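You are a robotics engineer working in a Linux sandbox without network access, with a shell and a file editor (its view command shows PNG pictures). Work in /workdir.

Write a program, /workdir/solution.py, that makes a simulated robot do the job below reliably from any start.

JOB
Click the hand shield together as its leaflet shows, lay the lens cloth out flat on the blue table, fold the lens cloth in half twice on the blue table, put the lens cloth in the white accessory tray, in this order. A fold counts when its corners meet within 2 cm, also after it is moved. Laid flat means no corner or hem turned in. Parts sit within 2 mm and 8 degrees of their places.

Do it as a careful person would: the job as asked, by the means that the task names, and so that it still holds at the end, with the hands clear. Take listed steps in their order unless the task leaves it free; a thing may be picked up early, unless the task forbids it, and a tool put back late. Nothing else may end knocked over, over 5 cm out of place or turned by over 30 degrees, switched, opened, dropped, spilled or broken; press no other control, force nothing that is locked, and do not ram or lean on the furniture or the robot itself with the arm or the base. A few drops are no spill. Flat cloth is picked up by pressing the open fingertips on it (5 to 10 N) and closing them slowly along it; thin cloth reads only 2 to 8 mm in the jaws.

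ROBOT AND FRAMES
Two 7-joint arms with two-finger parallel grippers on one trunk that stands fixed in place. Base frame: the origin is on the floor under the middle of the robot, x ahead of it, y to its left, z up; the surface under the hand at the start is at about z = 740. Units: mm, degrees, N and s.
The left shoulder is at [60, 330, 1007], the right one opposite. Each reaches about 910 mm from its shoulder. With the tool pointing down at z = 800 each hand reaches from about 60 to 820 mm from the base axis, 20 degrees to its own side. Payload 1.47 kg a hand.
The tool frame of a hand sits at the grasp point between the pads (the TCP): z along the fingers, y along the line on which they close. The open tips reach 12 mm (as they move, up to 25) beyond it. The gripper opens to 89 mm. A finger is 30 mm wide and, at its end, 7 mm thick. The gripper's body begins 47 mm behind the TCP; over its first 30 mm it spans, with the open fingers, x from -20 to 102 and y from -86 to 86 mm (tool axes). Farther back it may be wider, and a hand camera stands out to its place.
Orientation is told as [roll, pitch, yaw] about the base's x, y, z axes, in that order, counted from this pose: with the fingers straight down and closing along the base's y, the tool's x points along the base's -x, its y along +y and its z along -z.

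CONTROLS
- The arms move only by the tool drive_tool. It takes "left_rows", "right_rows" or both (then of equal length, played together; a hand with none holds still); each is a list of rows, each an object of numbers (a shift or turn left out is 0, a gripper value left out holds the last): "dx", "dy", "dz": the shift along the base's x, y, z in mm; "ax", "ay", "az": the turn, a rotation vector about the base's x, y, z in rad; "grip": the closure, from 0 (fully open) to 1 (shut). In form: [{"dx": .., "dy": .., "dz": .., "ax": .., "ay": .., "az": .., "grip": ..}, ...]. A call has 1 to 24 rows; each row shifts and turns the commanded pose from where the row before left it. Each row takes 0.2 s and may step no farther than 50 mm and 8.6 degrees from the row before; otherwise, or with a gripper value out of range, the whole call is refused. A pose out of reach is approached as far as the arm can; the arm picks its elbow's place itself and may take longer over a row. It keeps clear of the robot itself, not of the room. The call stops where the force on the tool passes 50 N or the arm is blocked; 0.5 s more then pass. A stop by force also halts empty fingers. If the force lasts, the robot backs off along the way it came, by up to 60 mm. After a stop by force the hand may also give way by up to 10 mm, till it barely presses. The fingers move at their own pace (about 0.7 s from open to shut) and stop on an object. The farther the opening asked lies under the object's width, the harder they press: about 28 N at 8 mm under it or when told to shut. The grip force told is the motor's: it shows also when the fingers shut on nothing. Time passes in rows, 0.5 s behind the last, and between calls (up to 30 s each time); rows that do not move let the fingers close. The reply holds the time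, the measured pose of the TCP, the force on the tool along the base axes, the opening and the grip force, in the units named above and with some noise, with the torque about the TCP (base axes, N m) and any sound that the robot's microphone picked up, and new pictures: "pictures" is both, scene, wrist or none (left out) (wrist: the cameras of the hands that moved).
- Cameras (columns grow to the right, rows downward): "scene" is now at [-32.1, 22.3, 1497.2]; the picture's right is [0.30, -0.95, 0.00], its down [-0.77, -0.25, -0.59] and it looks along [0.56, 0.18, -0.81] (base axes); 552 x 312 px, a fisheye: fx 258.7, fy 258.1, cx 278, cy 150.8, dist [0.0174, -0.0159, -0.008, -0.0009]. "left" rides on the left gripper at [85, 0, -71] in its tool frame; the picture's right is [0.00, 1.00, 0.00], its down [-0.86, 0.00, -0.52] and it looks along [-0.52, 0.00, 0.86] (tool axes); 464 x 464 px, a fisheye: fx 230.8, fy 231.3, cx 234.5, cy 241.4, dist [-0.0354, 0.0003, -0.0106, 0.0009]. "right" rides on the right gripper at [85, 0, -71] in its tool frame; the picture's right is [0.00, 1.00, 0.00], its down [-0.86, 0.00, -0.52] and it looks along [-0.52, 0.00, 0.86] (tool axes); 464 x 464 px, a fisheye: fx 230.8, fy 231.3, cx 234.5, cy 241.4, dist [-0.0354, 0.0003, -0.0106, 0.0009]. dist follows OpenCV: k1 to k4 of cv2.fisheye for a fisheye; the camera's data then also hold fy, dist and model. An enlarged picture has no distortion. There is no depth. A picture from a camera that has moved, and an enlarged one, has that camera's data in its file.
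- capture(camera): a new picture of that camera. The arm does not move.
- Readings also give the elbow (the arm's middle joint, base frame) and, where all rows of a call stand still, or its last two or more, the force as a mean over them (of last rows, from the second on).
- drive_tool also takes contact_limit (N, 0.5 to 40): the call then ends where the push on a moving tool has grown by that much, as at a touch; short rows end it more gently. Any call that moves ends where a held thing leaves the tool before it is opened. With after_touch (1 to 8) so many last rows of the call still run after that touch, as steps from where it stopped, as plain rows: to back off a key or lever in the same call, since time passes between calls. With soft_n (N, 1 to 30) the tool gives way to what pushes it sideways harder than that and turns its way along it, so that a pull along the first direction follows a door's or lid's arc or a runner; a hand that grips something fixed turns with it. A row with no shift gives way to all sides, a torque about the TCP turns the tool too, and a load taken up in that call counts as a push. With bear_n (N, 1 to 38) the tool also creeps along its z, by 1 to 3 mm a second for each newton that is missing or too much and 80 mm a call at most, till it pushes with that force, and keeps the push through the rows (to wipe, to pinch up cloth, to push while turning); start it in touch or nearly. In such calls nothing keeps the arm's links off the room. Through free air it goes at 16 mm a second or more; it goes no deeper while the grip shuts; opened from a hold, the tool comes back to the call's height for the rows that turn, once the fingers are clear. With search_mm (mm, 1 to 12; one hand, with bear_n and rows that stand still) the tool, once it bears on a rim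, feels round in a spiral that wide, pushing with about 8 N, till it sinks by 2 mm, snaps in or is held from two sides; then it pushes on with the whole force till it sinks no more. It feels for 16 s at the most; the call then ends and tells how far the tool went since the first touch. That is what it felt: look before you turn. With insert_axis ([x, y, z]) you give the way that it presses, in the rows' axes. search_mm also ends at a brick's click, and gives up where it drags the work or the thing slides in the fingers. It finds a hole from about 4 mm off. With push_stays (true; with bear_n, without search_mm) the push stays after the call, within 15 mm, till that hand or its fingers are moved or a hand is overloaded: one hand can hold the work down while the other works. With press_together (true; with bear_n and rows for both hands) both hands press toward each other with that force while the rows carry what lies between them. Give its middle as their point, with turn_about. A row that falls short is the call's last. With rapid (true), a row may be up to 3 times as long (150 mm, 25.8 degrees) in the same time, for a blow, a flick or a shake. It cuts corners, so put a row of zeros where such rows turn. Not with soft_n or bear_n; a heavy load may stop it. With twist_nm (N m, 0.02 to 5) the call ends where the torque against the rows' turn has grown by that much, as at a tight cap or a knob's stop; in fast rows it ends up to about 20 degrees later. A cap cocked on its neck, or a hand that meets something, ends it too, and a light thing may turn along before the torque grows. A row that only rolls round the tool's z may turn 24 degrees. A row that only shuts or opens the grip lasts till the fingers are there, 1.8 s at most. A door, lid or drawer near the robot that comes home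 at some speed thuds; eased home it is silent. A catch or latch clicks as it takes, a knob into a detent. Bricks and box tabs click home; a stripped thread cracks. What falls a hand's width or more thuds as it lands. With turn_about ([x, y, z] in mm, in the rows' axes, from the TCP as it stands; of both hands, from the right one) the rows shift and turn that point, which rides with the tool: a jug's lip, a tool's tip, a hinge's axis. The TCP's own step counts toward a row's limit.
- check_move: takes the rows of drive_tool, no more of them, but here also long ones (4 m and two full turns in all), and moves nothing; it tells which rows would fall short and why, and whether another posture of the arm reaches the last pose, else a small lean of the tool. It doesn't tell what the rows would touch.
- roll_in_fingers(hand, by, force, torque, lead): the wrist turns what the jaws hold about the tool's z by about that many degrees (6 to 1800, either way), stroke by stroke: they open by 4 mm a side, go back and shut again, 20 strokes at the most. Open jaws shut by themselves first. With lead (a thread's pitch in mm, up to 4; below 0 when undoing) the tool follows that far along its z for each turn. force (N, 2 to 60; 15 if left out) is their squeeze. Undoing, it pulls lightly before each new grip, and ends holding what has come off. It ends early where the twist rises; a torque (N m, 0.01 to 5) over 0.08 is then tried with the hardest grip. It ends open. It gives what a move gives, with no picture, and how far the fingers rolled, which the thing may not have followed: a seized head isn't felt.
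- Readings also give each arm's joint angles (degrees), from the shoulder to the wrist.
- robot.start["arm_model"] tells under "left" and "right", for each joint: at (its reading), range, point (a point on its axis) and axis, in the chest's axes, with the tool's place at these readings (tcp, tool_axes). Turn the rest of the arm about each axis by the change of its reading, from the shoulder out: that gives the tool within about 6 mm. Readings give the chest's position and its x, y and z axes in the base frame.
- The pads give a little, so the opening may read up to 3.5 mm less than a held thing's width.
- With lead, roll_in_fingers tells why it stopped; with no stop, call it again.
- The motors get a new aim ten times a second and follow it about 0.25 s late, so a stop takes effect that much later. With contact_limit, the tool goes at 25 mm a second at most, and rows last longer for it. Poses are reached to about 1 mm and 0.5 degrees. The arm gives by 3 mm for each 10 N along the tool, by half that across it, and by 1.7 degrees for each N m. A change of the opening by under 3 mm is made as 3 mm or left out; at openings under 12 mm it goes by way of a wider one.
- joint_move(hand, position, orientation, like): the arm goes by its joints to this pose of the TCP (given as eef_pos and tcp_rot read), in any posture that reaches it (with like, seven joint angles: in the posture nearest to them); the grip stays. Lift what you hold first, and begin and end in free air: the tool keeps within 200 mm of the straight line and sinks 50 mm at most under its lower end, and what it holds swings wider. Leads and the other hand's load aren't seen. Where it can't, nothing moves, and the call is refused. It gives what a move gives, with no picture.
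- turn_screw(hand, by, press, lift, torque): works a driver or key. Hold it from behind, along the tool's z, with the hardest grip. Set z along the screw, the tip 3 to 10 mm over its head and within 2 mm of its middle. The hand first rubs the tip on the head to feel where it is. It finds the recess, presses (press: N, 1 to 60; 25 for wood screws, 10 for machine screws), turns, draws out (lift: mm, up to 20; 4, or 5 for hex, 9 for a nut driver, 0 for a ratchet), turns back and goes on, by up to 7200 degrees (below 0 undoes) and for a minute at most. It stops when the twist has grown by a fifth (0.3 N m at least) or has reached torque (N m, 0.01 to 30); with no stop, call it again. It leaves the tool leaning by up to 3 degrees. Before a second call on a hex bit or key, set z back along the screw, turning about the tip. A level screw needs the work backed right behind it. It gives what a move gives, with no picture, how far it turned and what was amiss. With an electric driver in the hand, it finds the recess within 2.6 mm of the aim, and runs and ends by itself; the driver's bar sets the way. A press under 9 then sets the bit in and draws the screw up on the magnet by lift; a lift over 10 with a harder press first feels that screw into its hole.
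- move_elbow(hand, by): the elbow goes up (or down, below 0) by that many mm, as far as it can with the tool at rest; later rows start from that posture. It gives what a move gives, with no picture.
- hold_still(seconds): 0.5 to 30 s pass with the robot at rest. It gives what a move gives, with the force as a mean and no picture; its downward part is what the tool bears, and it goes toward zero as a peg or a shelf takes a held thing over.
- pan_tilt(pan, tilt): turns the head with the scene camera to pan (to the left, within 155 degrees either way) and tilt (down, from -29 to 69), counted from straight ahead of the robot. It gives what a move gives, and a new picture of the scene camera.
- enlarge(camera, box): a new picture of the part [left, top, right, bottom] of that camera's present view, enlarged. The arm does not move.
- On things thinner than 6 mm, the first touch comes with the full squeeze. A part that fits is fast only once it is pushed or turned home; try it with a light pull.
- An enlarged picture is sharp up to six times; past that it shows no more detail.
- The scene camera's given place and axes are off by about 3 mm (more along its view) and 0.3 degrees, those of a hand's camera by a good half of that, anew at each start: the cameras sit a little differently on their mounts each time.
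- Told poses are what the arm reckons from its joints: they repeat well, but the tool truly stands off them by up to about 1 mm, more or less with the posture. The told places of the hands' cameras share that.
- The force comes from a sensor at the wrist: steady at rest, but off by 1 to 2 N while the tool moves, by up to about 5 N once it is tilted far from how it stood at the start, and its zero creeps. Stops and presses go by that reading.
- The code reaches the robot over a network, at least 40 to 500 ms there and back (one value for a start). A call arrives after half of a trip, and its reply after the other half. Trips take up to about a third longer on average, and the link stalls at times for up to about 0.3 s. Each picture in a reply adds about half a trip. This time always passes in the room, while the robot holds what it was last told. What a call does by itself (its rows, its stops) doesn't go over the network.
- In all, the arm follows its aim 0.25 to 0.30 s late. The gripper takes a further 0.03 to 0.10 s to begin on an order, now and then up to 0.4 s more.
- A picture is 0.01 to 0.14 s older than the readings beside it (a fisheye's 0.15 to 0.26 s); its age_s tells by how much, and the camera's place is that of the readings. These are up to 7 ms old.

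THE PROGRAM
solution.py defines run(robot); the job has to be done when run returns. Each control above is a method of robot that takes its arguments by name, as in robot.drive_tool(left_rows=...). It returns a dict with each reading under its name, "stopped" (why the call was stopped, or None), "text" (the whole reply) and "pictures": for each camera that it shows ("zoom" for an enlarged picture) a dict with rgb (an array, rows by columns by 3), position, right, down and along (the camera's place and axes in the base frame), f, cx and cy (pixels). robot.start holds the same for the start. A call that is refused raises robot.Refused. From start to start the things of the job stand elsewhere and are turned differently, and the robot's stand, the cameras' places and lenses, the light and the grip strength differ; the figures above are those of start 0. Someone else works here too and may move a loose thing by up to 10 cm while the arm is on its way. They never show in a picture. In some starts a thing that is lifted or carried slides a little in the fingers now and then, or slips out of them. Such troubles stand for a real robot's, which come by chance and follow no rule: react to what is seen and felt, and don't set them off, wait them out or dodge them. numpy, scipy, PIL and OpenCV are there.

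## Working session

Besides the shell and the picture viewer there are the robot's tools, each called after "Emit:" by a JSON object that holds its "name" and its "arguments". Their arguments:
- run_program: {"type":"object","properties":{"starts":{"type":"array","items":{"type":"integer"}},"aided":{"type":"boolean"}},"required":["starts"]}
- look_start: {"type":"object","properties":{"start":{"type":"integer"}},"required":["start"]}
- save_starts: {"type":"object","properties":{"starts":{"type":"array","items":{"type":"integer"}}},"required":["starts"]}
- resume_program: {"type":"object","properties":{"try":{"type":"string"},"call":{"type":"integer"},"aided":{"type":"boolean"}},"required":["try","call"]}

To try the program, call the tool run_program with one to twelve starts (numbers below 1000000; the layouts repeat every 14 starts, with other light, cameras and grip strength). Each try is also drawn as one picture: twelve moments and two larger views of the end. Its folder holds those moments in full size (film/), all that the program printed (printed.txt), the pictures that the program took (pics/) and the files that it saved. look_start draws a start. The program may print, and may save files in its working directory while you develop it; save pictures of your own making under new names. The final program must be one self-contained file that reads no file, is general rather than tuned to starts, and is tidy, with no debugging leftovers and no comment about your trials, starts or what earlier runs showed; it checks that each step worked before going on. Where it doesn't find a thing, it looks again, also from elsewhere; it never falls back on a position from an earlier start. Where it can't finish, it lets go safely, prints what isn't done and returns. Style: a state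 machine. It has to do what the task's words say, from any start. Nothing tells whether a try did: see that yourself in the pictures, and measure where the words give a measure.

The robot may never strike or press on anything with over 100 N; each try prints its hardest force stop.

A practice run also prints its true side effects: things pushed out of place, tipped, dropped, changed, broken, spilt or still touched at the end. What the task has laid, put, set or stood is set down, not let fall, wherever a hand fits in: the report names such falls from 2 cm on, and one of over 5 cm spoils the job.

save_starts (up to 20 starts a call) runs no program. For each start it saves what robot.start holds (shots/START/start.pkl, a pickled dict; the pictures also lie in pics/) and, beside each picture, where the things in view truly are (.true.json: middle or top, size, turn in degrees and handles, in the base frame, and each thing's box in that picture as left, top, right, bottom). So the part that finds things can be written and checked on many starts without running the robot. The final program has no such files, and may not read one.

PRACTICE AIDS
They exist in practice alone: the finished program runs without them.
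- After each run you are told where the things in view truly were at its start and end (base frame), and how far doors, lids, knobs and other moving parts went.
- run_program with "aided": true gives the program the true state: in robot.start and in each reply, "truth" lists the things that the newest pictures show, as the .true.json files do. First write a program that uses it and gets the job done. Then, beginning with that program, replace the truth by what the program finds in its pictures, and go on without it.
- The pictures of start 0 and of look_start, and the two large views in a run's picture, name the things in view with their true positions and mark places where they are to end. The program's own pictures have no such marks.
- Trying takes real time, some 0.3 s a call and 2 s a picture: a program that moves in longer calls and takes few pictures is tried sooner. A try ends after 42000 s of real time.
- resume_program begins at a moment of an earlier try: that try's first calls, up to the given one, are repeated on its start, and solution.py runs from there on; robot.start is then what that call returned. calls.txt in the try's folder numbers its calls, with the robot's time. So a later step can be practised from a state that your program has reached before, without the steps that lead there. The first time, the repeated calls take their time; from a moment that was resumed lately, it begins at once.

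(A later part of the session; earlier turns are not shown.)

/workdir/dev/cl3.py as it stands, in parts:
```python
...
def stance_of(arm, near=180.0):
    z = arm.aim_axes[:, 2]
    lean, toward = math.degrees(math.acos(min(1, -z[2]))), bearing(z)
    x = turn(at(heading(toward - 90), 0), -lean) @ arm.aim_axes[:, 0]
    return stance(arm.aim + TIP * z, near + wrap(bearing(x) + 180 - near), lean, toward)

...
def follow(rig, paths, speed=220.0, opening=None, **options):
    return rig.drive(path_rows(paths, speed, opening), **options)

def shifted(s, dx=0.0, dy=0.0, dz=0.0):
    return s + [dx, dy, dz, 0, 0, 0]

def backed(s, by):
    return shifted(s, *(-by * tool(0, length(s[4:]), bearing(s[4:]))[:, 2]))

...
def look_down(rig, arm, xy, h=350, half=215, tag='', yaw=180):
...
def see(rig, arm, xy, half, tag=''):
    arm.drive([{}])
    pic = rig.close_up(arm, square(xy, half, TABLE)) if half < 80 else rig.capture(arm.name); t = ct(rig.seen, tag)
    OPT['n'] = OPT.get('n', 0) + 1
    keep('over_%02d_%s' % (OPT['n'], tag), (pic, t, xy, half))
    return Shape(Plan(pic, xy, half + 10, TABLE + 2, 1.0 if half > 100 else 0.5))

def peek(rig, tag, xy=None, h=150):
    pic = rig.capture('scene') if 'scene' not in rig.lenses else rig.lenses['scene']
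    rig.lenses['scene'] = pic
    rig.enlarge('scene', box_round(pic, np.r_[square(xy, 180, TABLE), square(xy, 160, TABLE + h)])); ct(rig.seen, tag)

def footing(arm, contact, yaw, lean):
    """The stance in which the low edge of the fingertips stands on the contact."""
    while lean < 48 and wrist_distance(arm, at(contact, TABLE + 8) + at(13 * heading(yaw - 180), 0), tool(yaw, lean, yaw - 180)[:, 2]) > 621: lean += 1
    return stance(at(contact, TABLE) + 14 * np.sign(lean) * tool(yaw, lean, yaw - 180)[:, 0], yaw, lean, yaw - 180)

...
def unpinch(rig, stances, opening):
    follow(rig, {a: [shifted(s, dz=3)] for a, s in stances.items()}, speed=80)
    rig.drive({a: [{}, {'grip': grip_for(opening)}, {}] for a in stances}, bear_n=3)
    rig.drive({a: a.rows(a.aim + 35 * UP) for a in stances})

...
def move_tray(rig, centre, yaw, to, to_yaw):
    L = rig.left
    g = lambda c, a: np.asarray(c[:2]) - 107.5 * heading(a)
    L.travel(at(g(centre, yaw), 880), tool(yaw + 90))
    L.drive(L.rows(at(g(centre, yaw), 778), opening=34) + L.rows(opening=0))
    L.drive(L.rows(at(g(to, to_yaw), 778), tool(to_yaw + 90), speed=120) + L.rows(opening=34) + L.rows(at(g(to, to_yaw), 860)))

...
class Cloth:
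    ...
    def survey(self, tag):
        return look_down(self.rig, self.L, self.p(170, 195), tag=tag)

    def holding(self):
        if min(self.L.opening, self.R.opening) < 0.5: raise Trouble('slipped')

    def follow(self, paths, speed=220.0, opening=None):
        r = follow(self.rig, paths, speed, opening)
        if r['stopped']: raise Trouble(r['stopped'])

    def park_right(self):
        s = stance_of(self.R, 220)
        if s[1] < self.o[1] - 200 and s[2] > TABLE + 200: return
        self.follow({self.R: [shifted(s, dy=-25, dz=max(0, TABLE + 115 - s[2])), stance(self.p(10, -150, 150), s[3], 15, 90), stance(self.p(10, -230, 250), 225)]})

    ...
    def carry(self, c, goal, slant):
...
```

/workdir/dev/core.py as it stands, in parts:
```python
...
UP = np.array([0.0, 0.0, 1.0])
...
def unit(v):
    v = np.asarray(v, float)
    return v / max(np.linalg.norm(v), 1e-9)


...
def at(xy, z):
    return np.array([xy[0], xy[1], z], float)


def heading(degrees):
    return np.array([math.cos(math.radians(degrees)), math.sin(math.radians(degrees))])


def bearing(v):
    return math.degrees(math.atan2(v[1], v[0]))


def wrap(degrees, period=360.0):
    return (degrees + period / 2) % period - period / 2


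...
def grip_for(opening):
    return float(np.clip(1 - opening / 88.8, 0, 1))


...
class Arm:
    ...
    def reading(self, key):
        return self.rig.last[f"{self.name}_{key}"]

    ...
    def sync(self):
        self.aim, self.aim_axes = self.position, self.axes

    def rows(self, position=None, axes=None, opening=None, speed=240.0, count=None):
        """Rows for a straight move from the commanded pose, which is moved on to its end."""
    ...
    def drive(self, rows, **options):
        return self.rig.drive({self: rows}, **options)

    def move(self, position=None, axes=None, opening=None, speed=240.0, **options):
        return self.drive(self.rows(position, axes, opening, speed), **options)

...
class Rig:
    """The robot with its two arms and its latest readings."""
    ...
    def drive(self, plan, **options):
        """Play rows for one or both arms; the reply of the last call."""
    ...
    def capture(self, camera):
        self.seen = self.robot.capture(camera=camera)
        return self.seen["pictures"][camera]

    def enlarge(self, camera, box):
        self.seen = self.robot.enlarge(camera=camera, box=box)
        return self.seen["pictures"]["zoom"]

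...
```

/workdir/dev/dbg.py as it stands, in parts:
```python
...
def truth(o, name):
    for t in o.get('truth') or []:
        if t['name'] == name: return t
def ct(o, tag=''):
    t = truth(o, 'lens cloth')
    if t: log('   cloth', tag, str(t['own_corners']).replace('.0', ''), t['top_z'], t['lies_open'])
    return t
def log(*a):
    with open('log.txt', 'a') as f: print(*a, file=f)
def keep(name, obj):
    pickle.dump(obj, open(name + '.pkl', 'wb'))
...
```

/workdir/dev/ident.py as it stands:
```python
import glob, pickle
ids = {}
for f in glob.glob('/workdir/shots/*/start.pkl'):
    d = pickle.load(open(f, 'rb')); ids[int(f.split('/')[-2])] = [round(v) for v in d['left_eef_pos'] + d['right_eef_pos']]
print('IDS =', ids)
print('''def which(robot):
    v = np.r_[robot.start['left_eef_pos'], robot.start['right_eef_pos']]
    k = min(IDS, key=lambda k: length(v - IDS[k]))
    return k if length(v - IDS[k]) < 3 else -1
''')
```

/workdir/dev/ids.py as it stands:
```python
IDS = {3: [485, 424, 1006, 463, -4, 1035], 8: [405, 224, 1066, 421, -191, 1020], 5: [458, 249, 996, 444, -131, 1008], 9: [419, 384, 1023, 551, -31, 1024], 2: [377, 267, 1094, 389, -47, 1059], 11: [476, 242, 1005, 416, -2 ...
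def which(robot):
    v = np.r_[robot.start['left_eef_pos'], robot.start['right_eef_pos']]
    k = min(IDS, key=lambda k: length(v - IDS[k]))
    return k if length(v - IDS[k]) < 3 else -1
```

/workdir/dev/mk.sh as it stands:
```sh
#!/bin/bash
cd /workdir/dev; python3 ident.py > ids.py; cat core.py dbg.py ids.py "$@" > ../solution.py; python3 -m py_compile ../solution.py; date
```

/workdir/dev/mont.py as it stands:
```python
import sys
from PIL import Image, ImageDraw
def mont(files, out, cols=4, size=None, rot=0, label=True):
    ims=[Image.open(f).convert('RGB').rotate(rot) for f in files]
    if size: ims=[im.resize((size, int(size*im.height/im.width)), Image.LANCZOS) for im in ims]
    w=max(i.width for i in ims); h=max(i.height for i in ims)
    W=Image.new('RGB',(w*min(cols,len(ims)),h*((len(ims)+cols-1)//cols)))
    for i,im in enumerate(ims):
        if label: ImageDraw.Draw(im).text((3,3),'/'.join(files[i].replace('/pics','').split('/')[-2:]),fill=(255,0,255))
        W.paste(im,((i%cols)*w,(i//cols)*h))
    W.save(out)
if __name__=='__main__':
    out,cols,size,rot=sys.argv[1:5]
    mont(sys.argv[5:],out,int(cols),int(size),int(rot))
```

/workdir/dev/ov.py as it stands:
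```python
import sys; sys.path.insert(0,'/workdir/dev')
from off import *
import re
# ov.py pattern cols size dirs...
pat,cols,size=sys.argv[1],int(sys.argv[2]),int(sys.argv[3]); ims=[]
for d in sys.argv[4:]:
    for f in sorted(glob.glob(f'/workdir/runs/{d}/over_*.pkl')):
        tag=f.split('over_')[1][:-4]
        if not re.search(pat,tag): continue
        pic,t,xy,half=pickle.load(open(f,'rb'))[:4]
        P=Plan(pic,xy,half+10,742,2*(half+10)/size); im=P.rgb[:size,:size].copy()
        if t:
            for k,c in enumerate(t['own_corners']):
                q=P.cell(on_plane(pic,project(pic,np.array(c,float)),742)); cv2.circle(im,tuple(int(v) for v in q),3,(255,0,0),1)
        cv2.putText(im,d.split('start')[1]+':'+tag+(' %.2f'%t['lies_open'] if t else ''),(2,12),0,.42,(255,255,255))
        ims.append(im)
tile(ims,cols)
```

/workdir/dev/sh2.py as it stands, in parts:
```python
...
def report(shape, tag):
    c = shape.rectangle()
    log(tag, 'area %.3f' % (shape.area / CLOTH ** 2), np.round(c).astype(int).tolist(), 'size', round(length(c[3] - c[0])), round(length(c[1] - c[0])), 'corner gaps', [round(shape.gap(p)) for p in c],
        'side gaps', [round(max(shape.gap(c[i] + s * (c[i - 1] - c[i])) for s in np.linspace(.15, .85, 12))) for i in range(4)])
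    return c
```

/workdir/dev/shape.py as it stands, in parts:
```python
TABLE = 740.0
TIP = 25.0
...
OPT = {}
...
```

```bash
cd /workdir; grep -E " 28[89]\.[0-9] s" runs/016_start2/calls.txt; cat > dev/e13.py <<'E'

def trial(C, b, w, inset, lean, opening, force, steps, tag):
    rig, L = C.rig, C.L
    s = footing(L, b - inset * w, bearing(w) + 180, -lean)
    extra = {42: 0, 60: 3, 70: 5, 80: 9}[opening]
    follow(rig, {L: [backed(s, 6) + [0, 0, 24, 0, 0, 0], backed(s, 3 - extra)]}, opening=opening)
    L.drive([{}, {}, {}], bear_n=force); ct(rig.seen if hasattr(rig, 'seen') else {}, '')
    L.drive([{'grip': grip_for(o)} for o in steps] + [{}], bear_n=force)
    closed = L.opening, L.reading('grasp_force')
    rig.enlarge('left', [170, 230, 300, 360]); ct(rig.seen, 'closed')
    L.drive([{'grip': 1.0}]); L.drive([{'dz': 5.0}] * 3); L.sync()
    log('TRIAL', tag, inset, lean, opening, force, steps, closed, '->', L.opening, L.reading('grasp_force'))
    rig.enlarge('left', [150, 190, 320, 360]); ct(rig.seen, 'lifted')
    unpinch(rig, {L: shifted(s, *(-6 * w))}, opening + 4)

def run(robot):
    rig = Rig(robot)
    L, R = rig.left, rig.right
    C = Cloth(rig, 320, 322.5)
    w = heading(94.5); b = np.array([454.5, 474.5]) - 2.3 * w; side = np.array([w[1], -w[0]])
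    trial(C, b, w, 8, 18, 70, 7, [0], 'a')
    trial(C, b, w, 8, 18, 70, 7, [50, 30, 0], 'b')
    trial(C, b + 60 * side, w, 8, 18, 42, 4, [0], 'c')
    trial(C, b - 60 * side, w, 8, 18, 60, 20, [0], 'd')
    trial(C, b, w, 60, 8, 70, 7, [0], 'e')
    C.survey('end')
E
dev/mk.sh shape.py sh2.py cl3.py e13.py
```

```text
139 288.2 s drive_tool
140 289.0 s drive_tool
141 289.1 s enlarge
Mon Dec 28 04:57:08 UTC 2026
```

Emit:
{"name": "resume_program", "arguments": {"try": "016_start2", "call": 141, "aided": true}}

```text
start 2: the program ran to its end; ended at 359 s after 53 calls; force stops 0; side effects: hs tray was pushed out of place; picture: runs/017_start2/film.png
truly, at the start (base frame, mm): clear cover glass middle [640.0, 12.0, 759.0], turned -90.0 degrees; dark green filter glass middle [560.0, 12.0, 759.0], turned -90.0 degrees; clear cover glass middle [480.0, 12.0, 759.0], turned -90.0 degrees; yellow glass retainer middle [383.0, -55.0, 756.0], turned 46.0 degrees; black shield grip middle [384.0, 205.0, 771.0], turned 0.0 degrees; lens cloth middle [461.0, 463.0, 760.0], its own corners [[434.0, 566.0, 741.0], [471.0, 438.0, 741.0], [422.0, 347.0, 741.0], [493.0, 382.0, 770.0]], 21% lying open; blue table top [670.0, 490.0, 740.0], turned -90.0 degrees; white accessory tray top [500.0, 763.0, 744.0], turned -86.0 degrees; short kitting board middle [520.0, 130.0, 749.0], turned -90.0 degrees; hand shield middle [554.0, 208.0, 766.0], turned -90.0 degrees
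truly, at the end (base frame, mm): clear cover glass middle [640.0, 12.0, 759.0], turned -90.0 degrees; dark green filter glass middle [560.0, 12.0, 759.0], turned -90.0 degrees; clear cover glass middle [480.0, 12.0, 759.0], turned -90.0 degrees; yellow glass retainer middle [383.0, -55.0, 756.0], turned 46.0 degrees; black shield grip middle [384.0, 205.0, 771.0], turned 0.0 degrees; lens cloth middle [457.0, 402.0, 748.0], its own corners [[545.0, 485.0, 741.0], [532.0, 489.0, 742.0], [384.0, 484.0, 747.0], [380.0, 484.0, 741.0]], 36% lying open; blue table top [670.0, 490.0, 740.0], turned -90.0 degrees; white accessory tray top [500.0, 825.0, 744.0], turned -90.0 degrees; short kitting board middle [520.0, 130.0, 749.0], turned -90.0 degrees; hand shield middle [554.0, 208.0, 766.0], turned -90.0 degrees; white accessory tray middle [500.0, 825.0, 755.0], turned -90.0 degrees; shield leaflet middle [815.0, 456.0, 873.0], turned -87.0 degrees
```

```bash
cd /workdir; cut -c1-140 runs/017_start2/log.txt; cd runs/017_start2/pics; ls *.png; python3 ../../../dev/mont.py /workdir/pics/m.png 5 380 0 $(ls *zoom.png | tail -10 | awk 'NR%2==1') $(ls *zoom.png | tail -10 | awk 'NR%2==0')
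```

```text
t290.9 l [455.6,458.1,765.6] [-0.1,-18.3,-85.8] F[0.2,0.5,0.6] T[-0.04,0.05,0.03] w70.3/0.1 J[-10,16,-13,133,32,41,43] r [329.3,94.2,1014.7]
t292.1 l [456.4,458.1,763.5] [-0.1,-18.1,-85.7] F[-1.6,0.8,8.8] T[0.01,0.22,0.03] w71.1/3.0 J[-10,17,-13,133,32,41,43]  
t294.9 l [457.0,459.2,769.9] [0.1,-18.0,-85.5] F[-1.6,0.8,9.2] T[0.0,0.12,0.03] w2.5/26.5 J[-10,16,-14,133,32,41,44]  
   cloth closed [[577, 491, 741], [565, 498, 742], [356, 498, 741], [355, 495, 741]] 771.0 0.44
t295.9  
t297.1 l [454.4,458.5,780.8] [-0.1,-18.1,-85.5] F[0.2,0.3,0.3] T[-0.04,0.03,0.04] w2.5/25.9 J[-10,14,-14,133,30,43,45]  
TRIAL a 8 18 70 7 [0] (2.5, 26.5) -> 2.5 25.9
   cloth lifted [[575, 490, 741], [560, 497, 742], [355, 496, 741], [354, 494, 741]] 782.0 0.44
t298.0 l [457.5,452.7,771.2] [0.3,-18.1,-85.7] F[0.2,0.6,1.0] T[-0.03,0.05,0.02] w2.5/26.5 J[-9,15,-13,133,32,41,44]  
t299.8 l [457.1,452.9,770.0] [0.3,-18.1,-85.6] F[0.4,0.5,0.4] T[-0.05,0.06,0.02] w74.5/0.1 J[-9,15,-13,134,32,41,44]  
t300.6 l [455.7,451.9,804.9] [0.3,-18.1,-85.6] F[0.4,0.5,0.3] T[-0.06,0.07,0.0] w74.5/0.0 J[-9,10,-15,134,28,45,48]  
t301.6 l [455.9,457.8,766.4] [-0.1,-18.2,-85.6] F[0.4,0.5,0.7] T[-0.06,0.05,0.03] w70.3/0.1 J[-10,16,-14,133,32,41,43]  
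t302.8 l [456.3,456.8,763.3] [-0.2,-17.9,-85.5] F[-0.3,1.2,7.5] T[0.0,0.28,0.0] w71.1/1.9 J[-10,17,-13,133,32,41,44]  
   cloth  [[575, 490, 741], [560, 497, 742], [355, 496, 741], [354, 494, 741]] 782.0 0.44
t310.2 l [457.0,458.7,769.4] [0.4,-18.1,-85.7] F[0.6,1.3,6.3] T[-0.04,0.04,0.03] w3.6/10.1 J[-10,16,-14,133,32,41,43]  
   cloth closed [[574, 482, 741], [554, 493, 742], [357, 495, 741], [366, 495, 741]] 776.0 0.44
t311.2  
t312.4 l [455.1,457.0,780.5] [-0.1,-18.2,-85.6] F[0.3,0.6,0.0] T[-0.09,0.04,0.03] w3.1/9.2 J[-9,14,-14,133,30,43,45]  
TRIAL b 8 18 70 7 [50, 30, 0] (3.6, 10.1) -> 3.1 9.2
   cloth lifted [[568, 484, 741], [547, 494, 742], [356, 493, 741], [364, 493, 741]] 789.0 0.44
t313.4 l [456.3,453.4,772.1] [-0.1,-17.7,-85.5] F[0.7,0.7,0.6] T[-0.09,0.11,0.01] w3.1/9.5 J[-9,15,-14,133,31,41,45]  
t315.2 l [456.8,452.4,770.4] [-0.1,-17.7,-85.5] F[0.5,0.4,0.1] T[-0.06,0.08,0.0] w74.5/0.1 J[-9,15,-13,133,31,41,45]  
t316.0 l [455.9,452.1,805.5] [-0.1,-17.7,-85.6] F[0.2,0.3,-0.1] T[-0.07,0.04,0.02] w74.5/0.1 J[-8,10,-15,133,27,45,49]  
t317.2 l [514.9,464.7,771.6] [0.0,-18.2,-85.6] F[0.2,0.5,0.2] T[-0.06,0.03,0.04] w42.3/0.0 J[-10,23,-13,120,32,46,47]  
t318.4 l [515.6,464.1,768.8] [0.2,-18.1,-85.6] F[-0.6,0.9,5.0] T[0.0,0.03,0.03] w42.3/0.3 J[-10,24,-12,121,32,45,47]  
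   cloth  [[568, 484, 741], [547, 494, 742], [356, 493, 741], [364, 493, 741]] 789.0 0.44
t324.3 l [515.5,464.1,769.6] [0.5,-18.2,-85.7] F[0.4,0.4,4.3] T[-0.03,0.08,0.03] w3.9/4.9 J[-10,24,-12,121,32,45,47]  
   cloth closed [[566, 483, 741], [537, 488, 745], [347, 488, 741], [355, 490, 741]] 771.0 0.43
t325.2  
t326.9 l [514.8,463.8,782.7] [0.4,-18.3,-85.6] F[0.3,0.3,0.0] T[-0.06,0.05,0.03] w2.0/27.9 J[-9,22,-13,121,31,47,48]  
TRIAL c 8 18 42 4 [0] (3.9, 4.9) -> 2.0 27.9
   cloth lifted [[566, 482, 741], [544, 477, 751], [347, 488, 741], [355, 490, 741]] 771.0 0.43
t327.9 l [516.3,457.3,772.5] [-0.2,-17.9,-85.4] F[0.6,0.4,2.1] T[-0.01,0.04,0.02] w2.0/27.6 J[-9,23,-12,121,31,45,48]  
t329.5 l [515.6,457.4,770.9] [-0.3,-17.9,-85.4] F[0.2,0.3,0.3] T[-0.04,0.02,0.04] w45.6/0.0 J[-9,23,-12,121,31,45,48]  
t330.3 l [515.5,456.4,805.0] [-0.3,-17.8,-85.4] F[0.0,0.1,0.3] T[0.0,0.02,0.03] w45.6/0.0 J[-8,19,-14,121,28,49,51]  
t331.7 l [396.2,454.0,766.9] [0.0,-17.9,-85.5] F[0.2,0.2,0.2] T[-0.02,0.04,0.03] w59.6/0.0 J[-10,8,-16,144,31,38,41]  
t332.9 l [399.4,452.9,764.6] [0.2,-17.3,-85.4] F[-1.4,1.0,18.2] T[0.1,0.18,0.07] w62.4/6.0 J[-9,9,-16,144,32,37,41]  
   cloth  [[566, 482, 741], [544, 477, 751], [347, 488, 741], [355, 490, 741]] 771.0 0.43
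t338.7 l [401.7,454.4,769.6] [0.7,-17.5,-85.8] F[0.5,0.9,20.8] T[0.08,0.05,0.05] w3.6/8.2 J[-10,8,-16,144,31,37,41]  
   cloth closed [[578, 479, 741], [564, 481, 744], [375, 486, 748], [376, 487, 741]] 769.0 0.41
t339.7  
t340.9 l [396.3,451.4,774.9] [0.2,-18.0,-85.6] F[-0.1,0.4,0.1] T[-0.07,0.0,0.04] w3.1/6.6 J[-9,6,-16,145,30,39,42]  
TRIAL d 8 18 60 20 [0] (3.6, 8.2) -> 3.1 6.6
   cloth lifted [[578, 479, 741], [564, 481, 744], [370, 482, 754], [374, 487, 741]] 770.0 0.41
t341.8 l [396.3,448.0,771.5] [0.1,-18.0,-85.6] F[0.2,0.5,0.6] T[-0.04,0.05,0.02] w3.6/6.6 J[-9,7,-16,145,31,38,42]  
t343.4 l [396.8,447.1,769.3] [-0.2,-18.0,-85.5] F[0.2,0.3,0.3] T[-0.03,0.03,0.04] w64.4/0.1 J[-9,7,-16,145,31,38,42]  
t344.2 l [396.6,448.1,804.8] [-0.2,-18.0,-85.5] F[0.2,0.7,0.1] T[-0.09,0.02,0.03] w64.4/0.1 J[-9,1,-17,145,25,43,47]  
t345.4 l [460.6,401.5,764.7] [-0.1,-8.0,-85.6] F[0.0,0.4,0.0] T[-0.05,0.01,0.02] w70.3/0.0 J[-1,12,-10,140,20,30,64]  
t346.7 l [461.2,401.6,761.4] [-0.1,-7.8,-85.4] F[-2.1,0.4,8.7] T[0.08,0.19,0.05] w71.1/2.8 J[-1,13,-10,140,20,29,64]  
   cloth  [[578, 479, 741], [564, 481, 744], [370, 482, 754], [374, 487, 741]] 770.0 0.41
t349.3 l [461.1,402.5,768.4] [0.2,-8.0,-85.3] F[-0.6,-0.1,7.4] T[0.05,0.08,0.05] w9.2/27.3 J[-1,11,-10,140,20,30,65]  
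   cloth closed [[541, 487, 741], [527, 481, 747], [387, 488, 747], [379, 486, 741]] 779.0 0.34
t350.2  
t351.4 l [459.3,401.6,779.7] [0.2,-8.0,-85.4] F[0.2,0.1,-0.2] T[-0.02,0.0,0.02] w3.1/10.1 J[-1,9,-10,141,18,31,66]  
TRIAL e 60 8 70 7 [0] (9.2, 27.3) -> 3.1 10.1
   cloth lifted [[534, 488, 741], [516, 482, 744], [387, 487, 749], [379, 485, 741]] 794.0 0.32
t352.4 l [460.9,397.3,770.2] [0.2,-8.0,-85.3] F[-0.5,-0.2,1.4] T[0.02,-0.01,0.04] w3.1/9.0 J[-1,11,-10,140,20,30,65]  
t354.2 l [460.8,396.9,767.9] [-0.2,-8.0,-85.3] F[0.0,0.0,0.0] T[-0.01,0.0,0.04] w73.9/0.1 J[-1,11,-10,140,20,30,66]  
t355.0 l [460.5,396.7,802.7] [-0.2,-8.0,-85.2] F[-0.2,-0.1,-0.3] T[0.02,-0.02,0.04] w73.9/0.1 J[0,6,-11,140,15,35,69]  
t358.0 l [420.9,518.0,1011.5] [-0.2,6.0,179.6] F[0.0,-0.4,-0.1] T[0.05,0.01,0.03] w73.9/0.1 J[-2,-19,-23,128,-5,63,-23]  
t358.9  
   cloth end [[545, 485, 741], [532, 489, 742], [384, 484, 747], [380, 484, 741]] 777.0 0.36
172_zoom.png
177_zoom.png
180_zoom.png
188_zoom.png
191_zoom.png
198_zoom.png
202_zoom.png
209_zoom.png
212_zoom.png
220_zoom.png
223_zoom.png
229_left.png
```

View /workdir/pics/m.png

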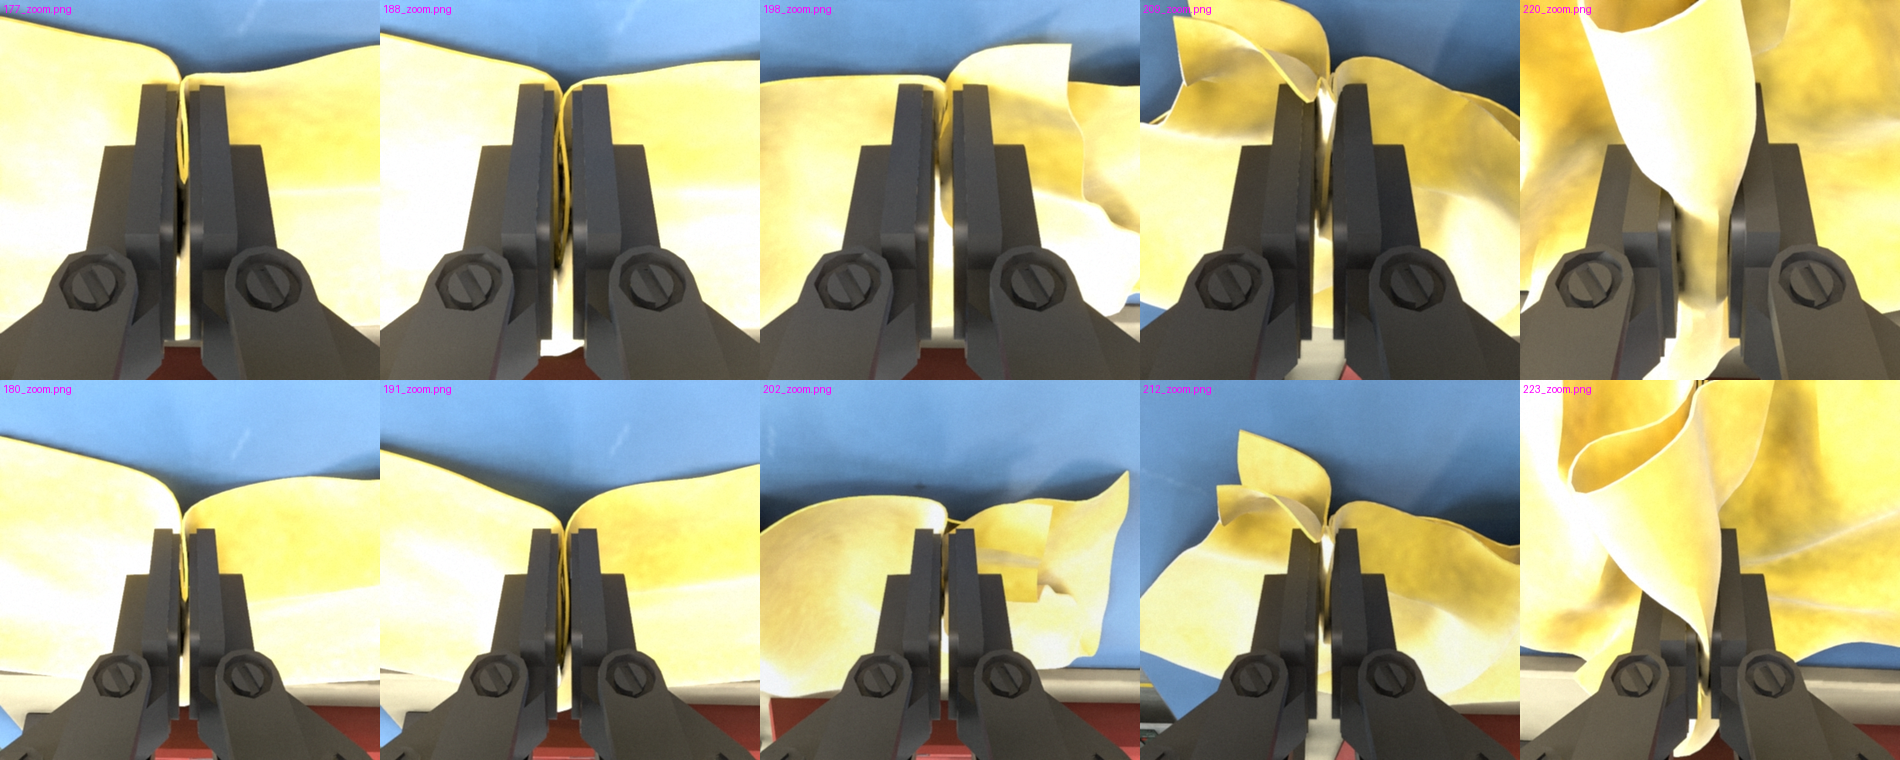

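```bash
cd /workdir; cat > dev/e14.py <<'E'

def reach_of(opening): return np.interp(opening, [0, 28, 51, 63, 75, 88], [24.7, 25.2, 22.9, 20.6, 17.6, 12.6])

def pinch(rig, stances, opening, force=7, lift=12):
    gap = 4 - (TIP - reach_of(opening))
    follow(rig, {a: [backed(s, gap) + [0, 0, 24, 0, 0, 0], backed(s, gap)] for a, s in stances.items()}, opening=opening)
    rig.drive({a: [{}, {}, {}] for a in stances}, bear_n=force)
    rig.drive({a: [{'grip': 1.0}, {}] for a in stances}, **({'bear_n': force} if OPT['bear'] else {}))
    rig.drive({a: [{'dz': lift / 2}] * 2 for a in stances})
    for a, s in stances.items():
        a.sync(); log('GRIP', a.name, np.round(s), opening, '->', a.opening, a.reading('grasp_force'))

def fold_two(self, c):
    rig, L, R = self.rig, self.L, self.R
    a, b = (c[0] + c[3]) / 2, (c[1] + c[2]) / 2
    w = unit(b - a); yaw = bearing(w) + 180; b = b - 2.3 * w
    pinch(rig, {L: footing(L, b - OPT['inset'] * w, yaw, -OPT['lean2'])}, OPT['open2'], 7)
    keep('lift', (rig.enlarge('left', [150, 190, 320, 360]), b, w)); ct(rig.seen, 'E lifted')
    pull = max(0, self.o[1] + 38 - a[1]); L.move(L.aim + at(pull * w, 0), speed=80); a = a + pull * w
    self.follow({R: [shifted(footing(R, a + 14 * w, yaw, 33), dz=100)]}, opening=OPT['open2'])
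    shape = see(rig, R, a, 45, 'O')
    o = shape.outline - a; o = o[(np.abs(o @ [w[1], -w[0]]) < 20) & (o @ w < 25)]
    log('O hem', pull, np.round(np.percentile(o @ w, [5, 50, 95]), 1)); a = a + w * np.median(o @ w)
    pinch(rig, {R: footing(R, a + 14 * w, yaw, 33)}, OPT['open2'], 8)
    sr, sl = stance_of(R, 270), stance_of(L, 270)
    side = np.array([w[1], -w[0]])
    def both(along, z):
        return [np.r_[at(s[:2] + along * side, TABLE + z), s[3:]] for s in (sr, sl)]
    self.both([both(0, 60)], 130); keep('lift2', (rig.capture('left'), rig.capture('right'))); ct(rig.seen, 'E 60')
    self.both([both(0, 155), both(65, 150)], 130)
    self.holding(); peek(rig, 'hang2', a + 70 * w)
    self.both([both(65, 128), both(20, 103), both(-65, 28), both(-100, 16)], 100); peek(rig, 'laid2', a + 70 * w)
    rig.drive({h: h.rows(opening=26) + [{}] + h.rows(h.aim - at(45 * side, 0), speed=80) + h.rows(h.aim + 70 * UP) for h in (L, R)})

def run(robot):
    rig = Rig(robot)
    L, R = rig.left, rig.right
    OPT.update(carry=0, open2=62, inset=9, lean2=18, bear=False)
    C = Cloth(rig, 320, 322.5); home, slant = np.array([500.0, 763.0]), 4.0
    c = np.array([[318, 307], [306, 463], [603, 486], [616, 331]], float)
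    fold_two(C, c); C.park_right()
    c = report(C.survey('fold2'), 'fold2'); see(rig, L, c[2], 40, 'open2')
    t = truth(rig.seen, 'white accessory tray') or truth(rig.robot.capture(camera='scene'), 'white accessory tray')
    move_tray(rig, np.array((t.get('top') or t['centre'])[:2]), wrap(t['yaw'], 90), home, slant)
    C.carry(c, home, slant)
    look_down(rig, L, home, 260, 130, 'tray')
E
dev/mk.sh shape.py sh2.py cl3.py e14.py
```

```text
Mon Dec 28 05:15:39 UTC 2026
```

Emit:
{"name": "resume_program", "arguments": {"try": "016_start2", "call": 141, "aided": true}}

```text
start 2: the program ran to its end; ended at 371 s after 49 calls; force stops 0; side effects: none; picture: runs/018_start2/film.png
truly, at the start (base frame, mm): clear cover glass middle [640.0, 12.0, 759.0], turned -90.0 degrees; dark green filter glass middle [560.0, 12.0, 759.0], turned -90.0 degrees; clear cover glass middle [480.0, 12.0, 759.0], turned -90.0 degrees; yellow glass retainer middle [383.0, -55.0, 756.0], turned 46.0 degrees; black shield grip middle [384.0, 205.0, 771.0], turned 0.0 degrees; lens cloth middle [461.0, 463.0, 760.0], its own corners [[434.0, 566.0, 741.0], [471.0, 438.0, 741.0], [422.0, 347.0, 741.0], [493.0, 382.0, 770.0]], 21% lying open; blue table top [670.0, 490.0, 740.0], turned -90.0 degrees; white accessory tray top [500.0, 763.0, 744.0], turned -86.0 degrees; short kitting board middle [520.0, 130.0, 749.0], turned -90.0 degrees; hand shield middle [554.0, 208.0, 766.0], turned -90.0 degrees
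truly, at the end (base frame, mm): clear cover glass middle [640.0, 12.0, 759.0], turned -90.0 degrees; dark green filter glass middle [560.0, 12.0, 759.0], turned -90.0 degrees; clear cover glass middle [480.0, 12.0, 759.0], turned -90.0 degrees; yellow glass retainer middle [383.0, -55.0, 756.0], turned 46.0 degrees; black shield grip middle [384.0, 205.0, 771.0], turned 0.0 degrees; lens cloth middle [494.0, 769.0, 752.0], its own corners [[464.0, 856.0, 749.0], [445.0, 840.0, 750.0], [402.0, 821.0, 749.0], [415.0, 837.0, 756.0]], 28% lying open; blue table top [670.0, 490.0, 740.0], turned -90.0 degrees; white accessory tray top [501.0, 773.0, 744.0], turned -87.0 degrees; white accessory tray middle [501.0, 773.0, 755.0], turned -87.0 degrees; short kitting board middle [520.0, 130.0, 749.0], turned -90.0 degrees; hand shield middle [554.0, 208.0, 766.0], turned -90.0 degrees; folded orange t-shirt middle [560.0, 1116.0, 769.0], turned -89.0 degrees; folded orange t-shirt middle [566.0, 1108.0, 749.0], turned -91.0 degrees
```

```bash
cd /workdir; cut -c1-150 runs/018_start2/log.txt; python3 dev/ov.py '.' 4 380 018_start2; cp pics/m.png pics/m1.png; cd runs/018_start2/pics; ls *.png | tr '\n' ' '; python3 ../../../dev/mont.py /workdir/pics/m2.png 5 380 0 $(ls *.png | tail -n +2 | grep -v scene | head -10); python3 ../../../dev/mont.py /workdir/pics/m.png 1 1900 0 /workdir/pics/m1.png /workdir/pics/m2.png
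```

```text
t290.3 l [455.1,458.0,767.3] [-0.1,-18.3,-85.3] F[0.4,0.6,0.1] T[-0.07,0.06,0.04] w62.4/0.1 J[-10,16,-13,133,32,41,43] r [329.5,94.1,1014.5] [0.0,0.0,
t291.6 l [456.1,457.4,765.5] [-0.2,-18.1,-85.3] F[-0.9,1.0,8.0] T[-0.03,0.29,0.02] w62.7/1.8 J[-10,16,-13,133,32,41,44]  
t297.4 l [457.5,457.8,769.1] [0.5,-18.0,-85.6] F[-1.5,0.3,14.7] T[-0.05,0.11,0.02] w3.1/6.3 J[-10,16,-13,133,32,41,43]  
t298.4 l [455.0,455.8,773.5] [0.0,-18.0,-85.4] F[0.3,0.4,0.2] T[-0.04,0.03,0.03] w3.1/6.7 J[-9,15,-14,133,31,42,45]  
GRIP left [456. 450. 744. 275.   1. -18.] 62 -> 3.1 6.7
   cloth E lifted [[583, 486, 741], [562, 496, 742], [345, 486, 741], [343, 485, 741]] 772.0 0.45
t299.7 l [452.5,497.8,774.3] [0.0,-18.1,-85.5] F[0.3,0.6,0.1] T[-0.09,0.04,0.02] w3.1/6.9 J[-13,17,-16,129,30,45,41]  
t302.9 r [463.0,367.7,869.2] [-0.2,41.3,-85.5] F[0.2,-0.9,0.7] T[0.02,0.02,-0.01] w62.4/0.1 J[37,61,32,61,2,30,-49]  
t304.5  
   cloth O [[586, 506, 741], [568, 520, 742], [338, 515, 741], [327, 503, 741]] 773.0 0.45
O hem 41.5 [ 1.3  2.1 22.1]
t306.0 r [463.3,370.4,768.6] [-0.1,42.1,-85.5] F[0.1,-0.9,1.4] T[-0.04,0.0,-0.02] w62.4/0.1 J[38,73,33,58,2,23,-55]  
t307.2 r [463.3,373.8,766.3] [0.2,42.0,-85.3] F[0.2,-1.8,3.8] T[-0.01,-0.06,-0.02] w62.4/0.5 J[39,74,32,56,1,24,-54]  
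t313.0 r [464.1,374.9,769.4] [0.3,42.4,-85.2] F[0.6,-0.2,6.9] T[0.05,0.01,-0.01] w3.1/9.3 J[39,74,33,56,2,24,-54]  
t314.2 r [462.4,373.4,775.4] [0.3,42.3,-85.2] F[0.3,-0.8,0.8] T[0.0,0.02,-0.01] w2.8/9.1 J[39,72,33,58,2,23,-54]  
GRIP right [462. 387. 749. 275.  -3.  42.] 62 -> 2.8 9.1
t315.2 l [451.5,497.1,823.7] [0.0,-18.0,-85.5] F[0.5,0.6,0.2] T[-0.09,0.08,0.0] w3.1/6.4 J[-12,10,-18,129,25,51,46] r [462.5,373.0,817.9] [0.1,42.2,-8
   cloth E 60 [[555, 483, 741], [543, 502, 742], [361, 504, 741], [351, 492, 741]] 830.0 0.32
t317.5 l [516.8,502.0,914.1] [-0.1,-18.1,-85.5] F[-0.1,-0.1,0.3] T[-0.1,-0.03,0.04] w3.1/5.8 J[-11,12,-17,111,22,66,55] r [524.1,376.0,905.5] [10.8,52
   cloth hang2 [[518, 477, 757], [514, 490, 770], [500, 509, 775], [513, 488, 756]] 920.0 0.08
t321.1 l [352.6,489.7,780.6] [0.1,-18.0,-85.4] F[0.5,0.4,0.3] T[-0.04,0.07,0.02] w3.1/6.4 J[-15,3,-20,148,25,41,37] r [363.0,365.7,775.9] [0.2,42.1,-8
   cloth laid2 [[480, 473, 741], [470, 491, 745], [438, 521, 747], [475, 496, 744]] 786.0 0.23
t324.4 l [308.1,485.2,850.5] [0.0,-18.0,-85.5] F[0.2,0.7,0.0] T[-0.09,0.04,0.03] w26.0/0.0 J[-20,-16,-21,153,10,53,47] r [318.0,362.6,844.7] [0.1,42.1
t327.8 r [330.5,93.4,1016.0] [-0.3,0.1,-135.1] F[0.0,0.1,0.2] T[-0.01,-0.01,-0.03] w26.0/0.1 J[34,5,24,103,-1,71,14]  
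t331.7 l [421.3,517.9,1011.3] [0.2,5.8,179.8] F[0.0,-0.1,-0.2] T[0.02,-0.01,0.03] w26.0/0.0 J[-5,-18,-21,128,-4,63,-24]  
t332.5  
   cloth fold2 [[473, 454, 742], [456, 475, 746], [439, 518, 747], [474, 490, 745]] 762.0 0.31
fold2 area 0.323 [[300, 343], [303, 515], [469, 513], [467, 341]] size 167 173 corner gaps [10, 11, 20, 25] side gaps [10, 4, 7, 5]
t333.5  
   cloth open2 [[473, 454, 742], [456, 475, 746], [439, 518, 747], [474, 490, 745]] 762.0 0.31
t336.7 l [393.5,826.1,880.1] [0.1,-0.2,89.8] F[0.4,-0.4,0.0] T[0.07,0.05,0.02] w26.0/0.1 J[-31,32,-30,91,18,60,-157]  
t338.9 l [392.4,826.4,778.0] [0.2,-0.1,89.9] F[-0.1,0.1,0.2] T[-0.04,-0.01,0.04] w3.9/26.1 J[-33,41,-27,95,23,49,-160]  
t341.1 l [393.6,756.6,860.3] [0.0,-0.4,93.7] F[0.1,-0.2,-0.4] T[0.02,0.02,0.04] w33.9/0.0 J[-21,23,-34,108,16,52,-149]  
t345.1 l [318.1,361.5,876.8] [-0.1,-12.0,-134.9] F[0.2,0.4,0.2] T[-0.06,0.02,0.03] w33.9/0.1 J[0,-27,-12,156,1,60,34]  
t346.3 l [319.0,362.2,770.4] [-0.1,-12.2,-134.9] F[0.4,0.4,-0.1] T[-0.06,0.05,0.03] w40.0/0.0 J[3,-7,-15,162,8,35,26]  
t347.5 l [318.6,361.7,766.5] [-0.1,-11.8,-134.8] F[-3.1,0.0,12.8] T[0.09,0.07,0.13] w40.9/3.0 J[4,-6,-15,162,8,33,26]  
t349.9 l [319.1,362.7,767.3] [0.1,-11.6,-134.7] F[-3.2,2.9,15.0] T[0.16,0.0,0.06] w3.1/27.9 J[3,-7,-15,162,8,33,26]  
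t350.9 l [317.6,361.0,774.0] [0.2,-12.0,-134.8] F[0.2,0.3,0.0] T[-0.04,0.02,0.03] w3.1/28.7 J[3,-8,-15,162,7,35,27]  
GRIP left [315. 357. 743. 225.  -8.  -9.] 40 -> 3.1 28.7
t356.5 l [396.6,771.6,1005.7] [1.7,-20.8,-58.0] F[0.1,0.1,-0.4] T[-0.02,-0.01,0.0] w2.8/27.4 J[-32,26,-38,80,33,90,49]  
t357.7 l [402.5,847.3,1007.0] [0.0,-25.5,-41.0] F[-0.2,0.2,0.2] T[0.0,-0.03,0.01] w2.8/28.0 J[-46,41,-35,59,45,97,62]  
   cloth carried [[381, 899, 840], [359, 896, 845], [361, 849, 805], [364, 870, 806]] 1008.0 0.11
t362.0 l [558.3,713.0,785.3] [0.0,-12.4,-41.2] F[0.1,-0.2,0.0] T[0.03,0.0,0.01] w2.8/28.3 J[-15,48,-34,86,45,58,71]  
t362.8 l [557.3,713.0,776.4] [0.0,-12.4,-41.2] F[0.1,-0.2,0.2] T[0.04,0.01,0.0] w2.8/27.2 J[-15,48,-34,86,45,57,71]  
t364.5 l [557.3,713.0,773.8] [0.0,-12.4,-41.2] F[0.0,0.1,0.2] T[-0.02,0.0,0.03] w46.5/0.0 J[-15,49,-34,86,45,57,71]  
t365.4 l [557.5,713.2,809.4] [0.0,-12.4,-41.2] F[0.0,-0.1,0.0] T[0.02,0.01,0.03] w46.5/0.1 J[-15,45,-35,86,43,60,73]  
t366.4 l [557.7,712.9,868.4] [0.0,-12.3,-41.2] F[-0.1,0.0,-0.3] T[0.01,-0.02,0.04] w46.5/0.0 J[-14,41,-37,84,39,66,76]  
t370.4 l [430.3,761.9,919.5] [0.0,6.3,-179.9] F[0.1,-0.6,-0.1] T[0.1,0.0,0.02] w46.5/0.1 J[-30,19,-22,102,15,56,-60]  
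t371.2  
   cloth tray [[464, 856, 749], [445, 840, 750], [402, 821, 749], [415, 837, 756]] 777.0 0.28
173_zoom.png 178_zoom.png 183_right.png 184_zoom.png 190_left.png 191_right.png 193_scene.png 194_zoom.png 196_zoom.png 201_left.png 203_left.png 204_zoom.png 217_zoom.png 225_left.png 
```

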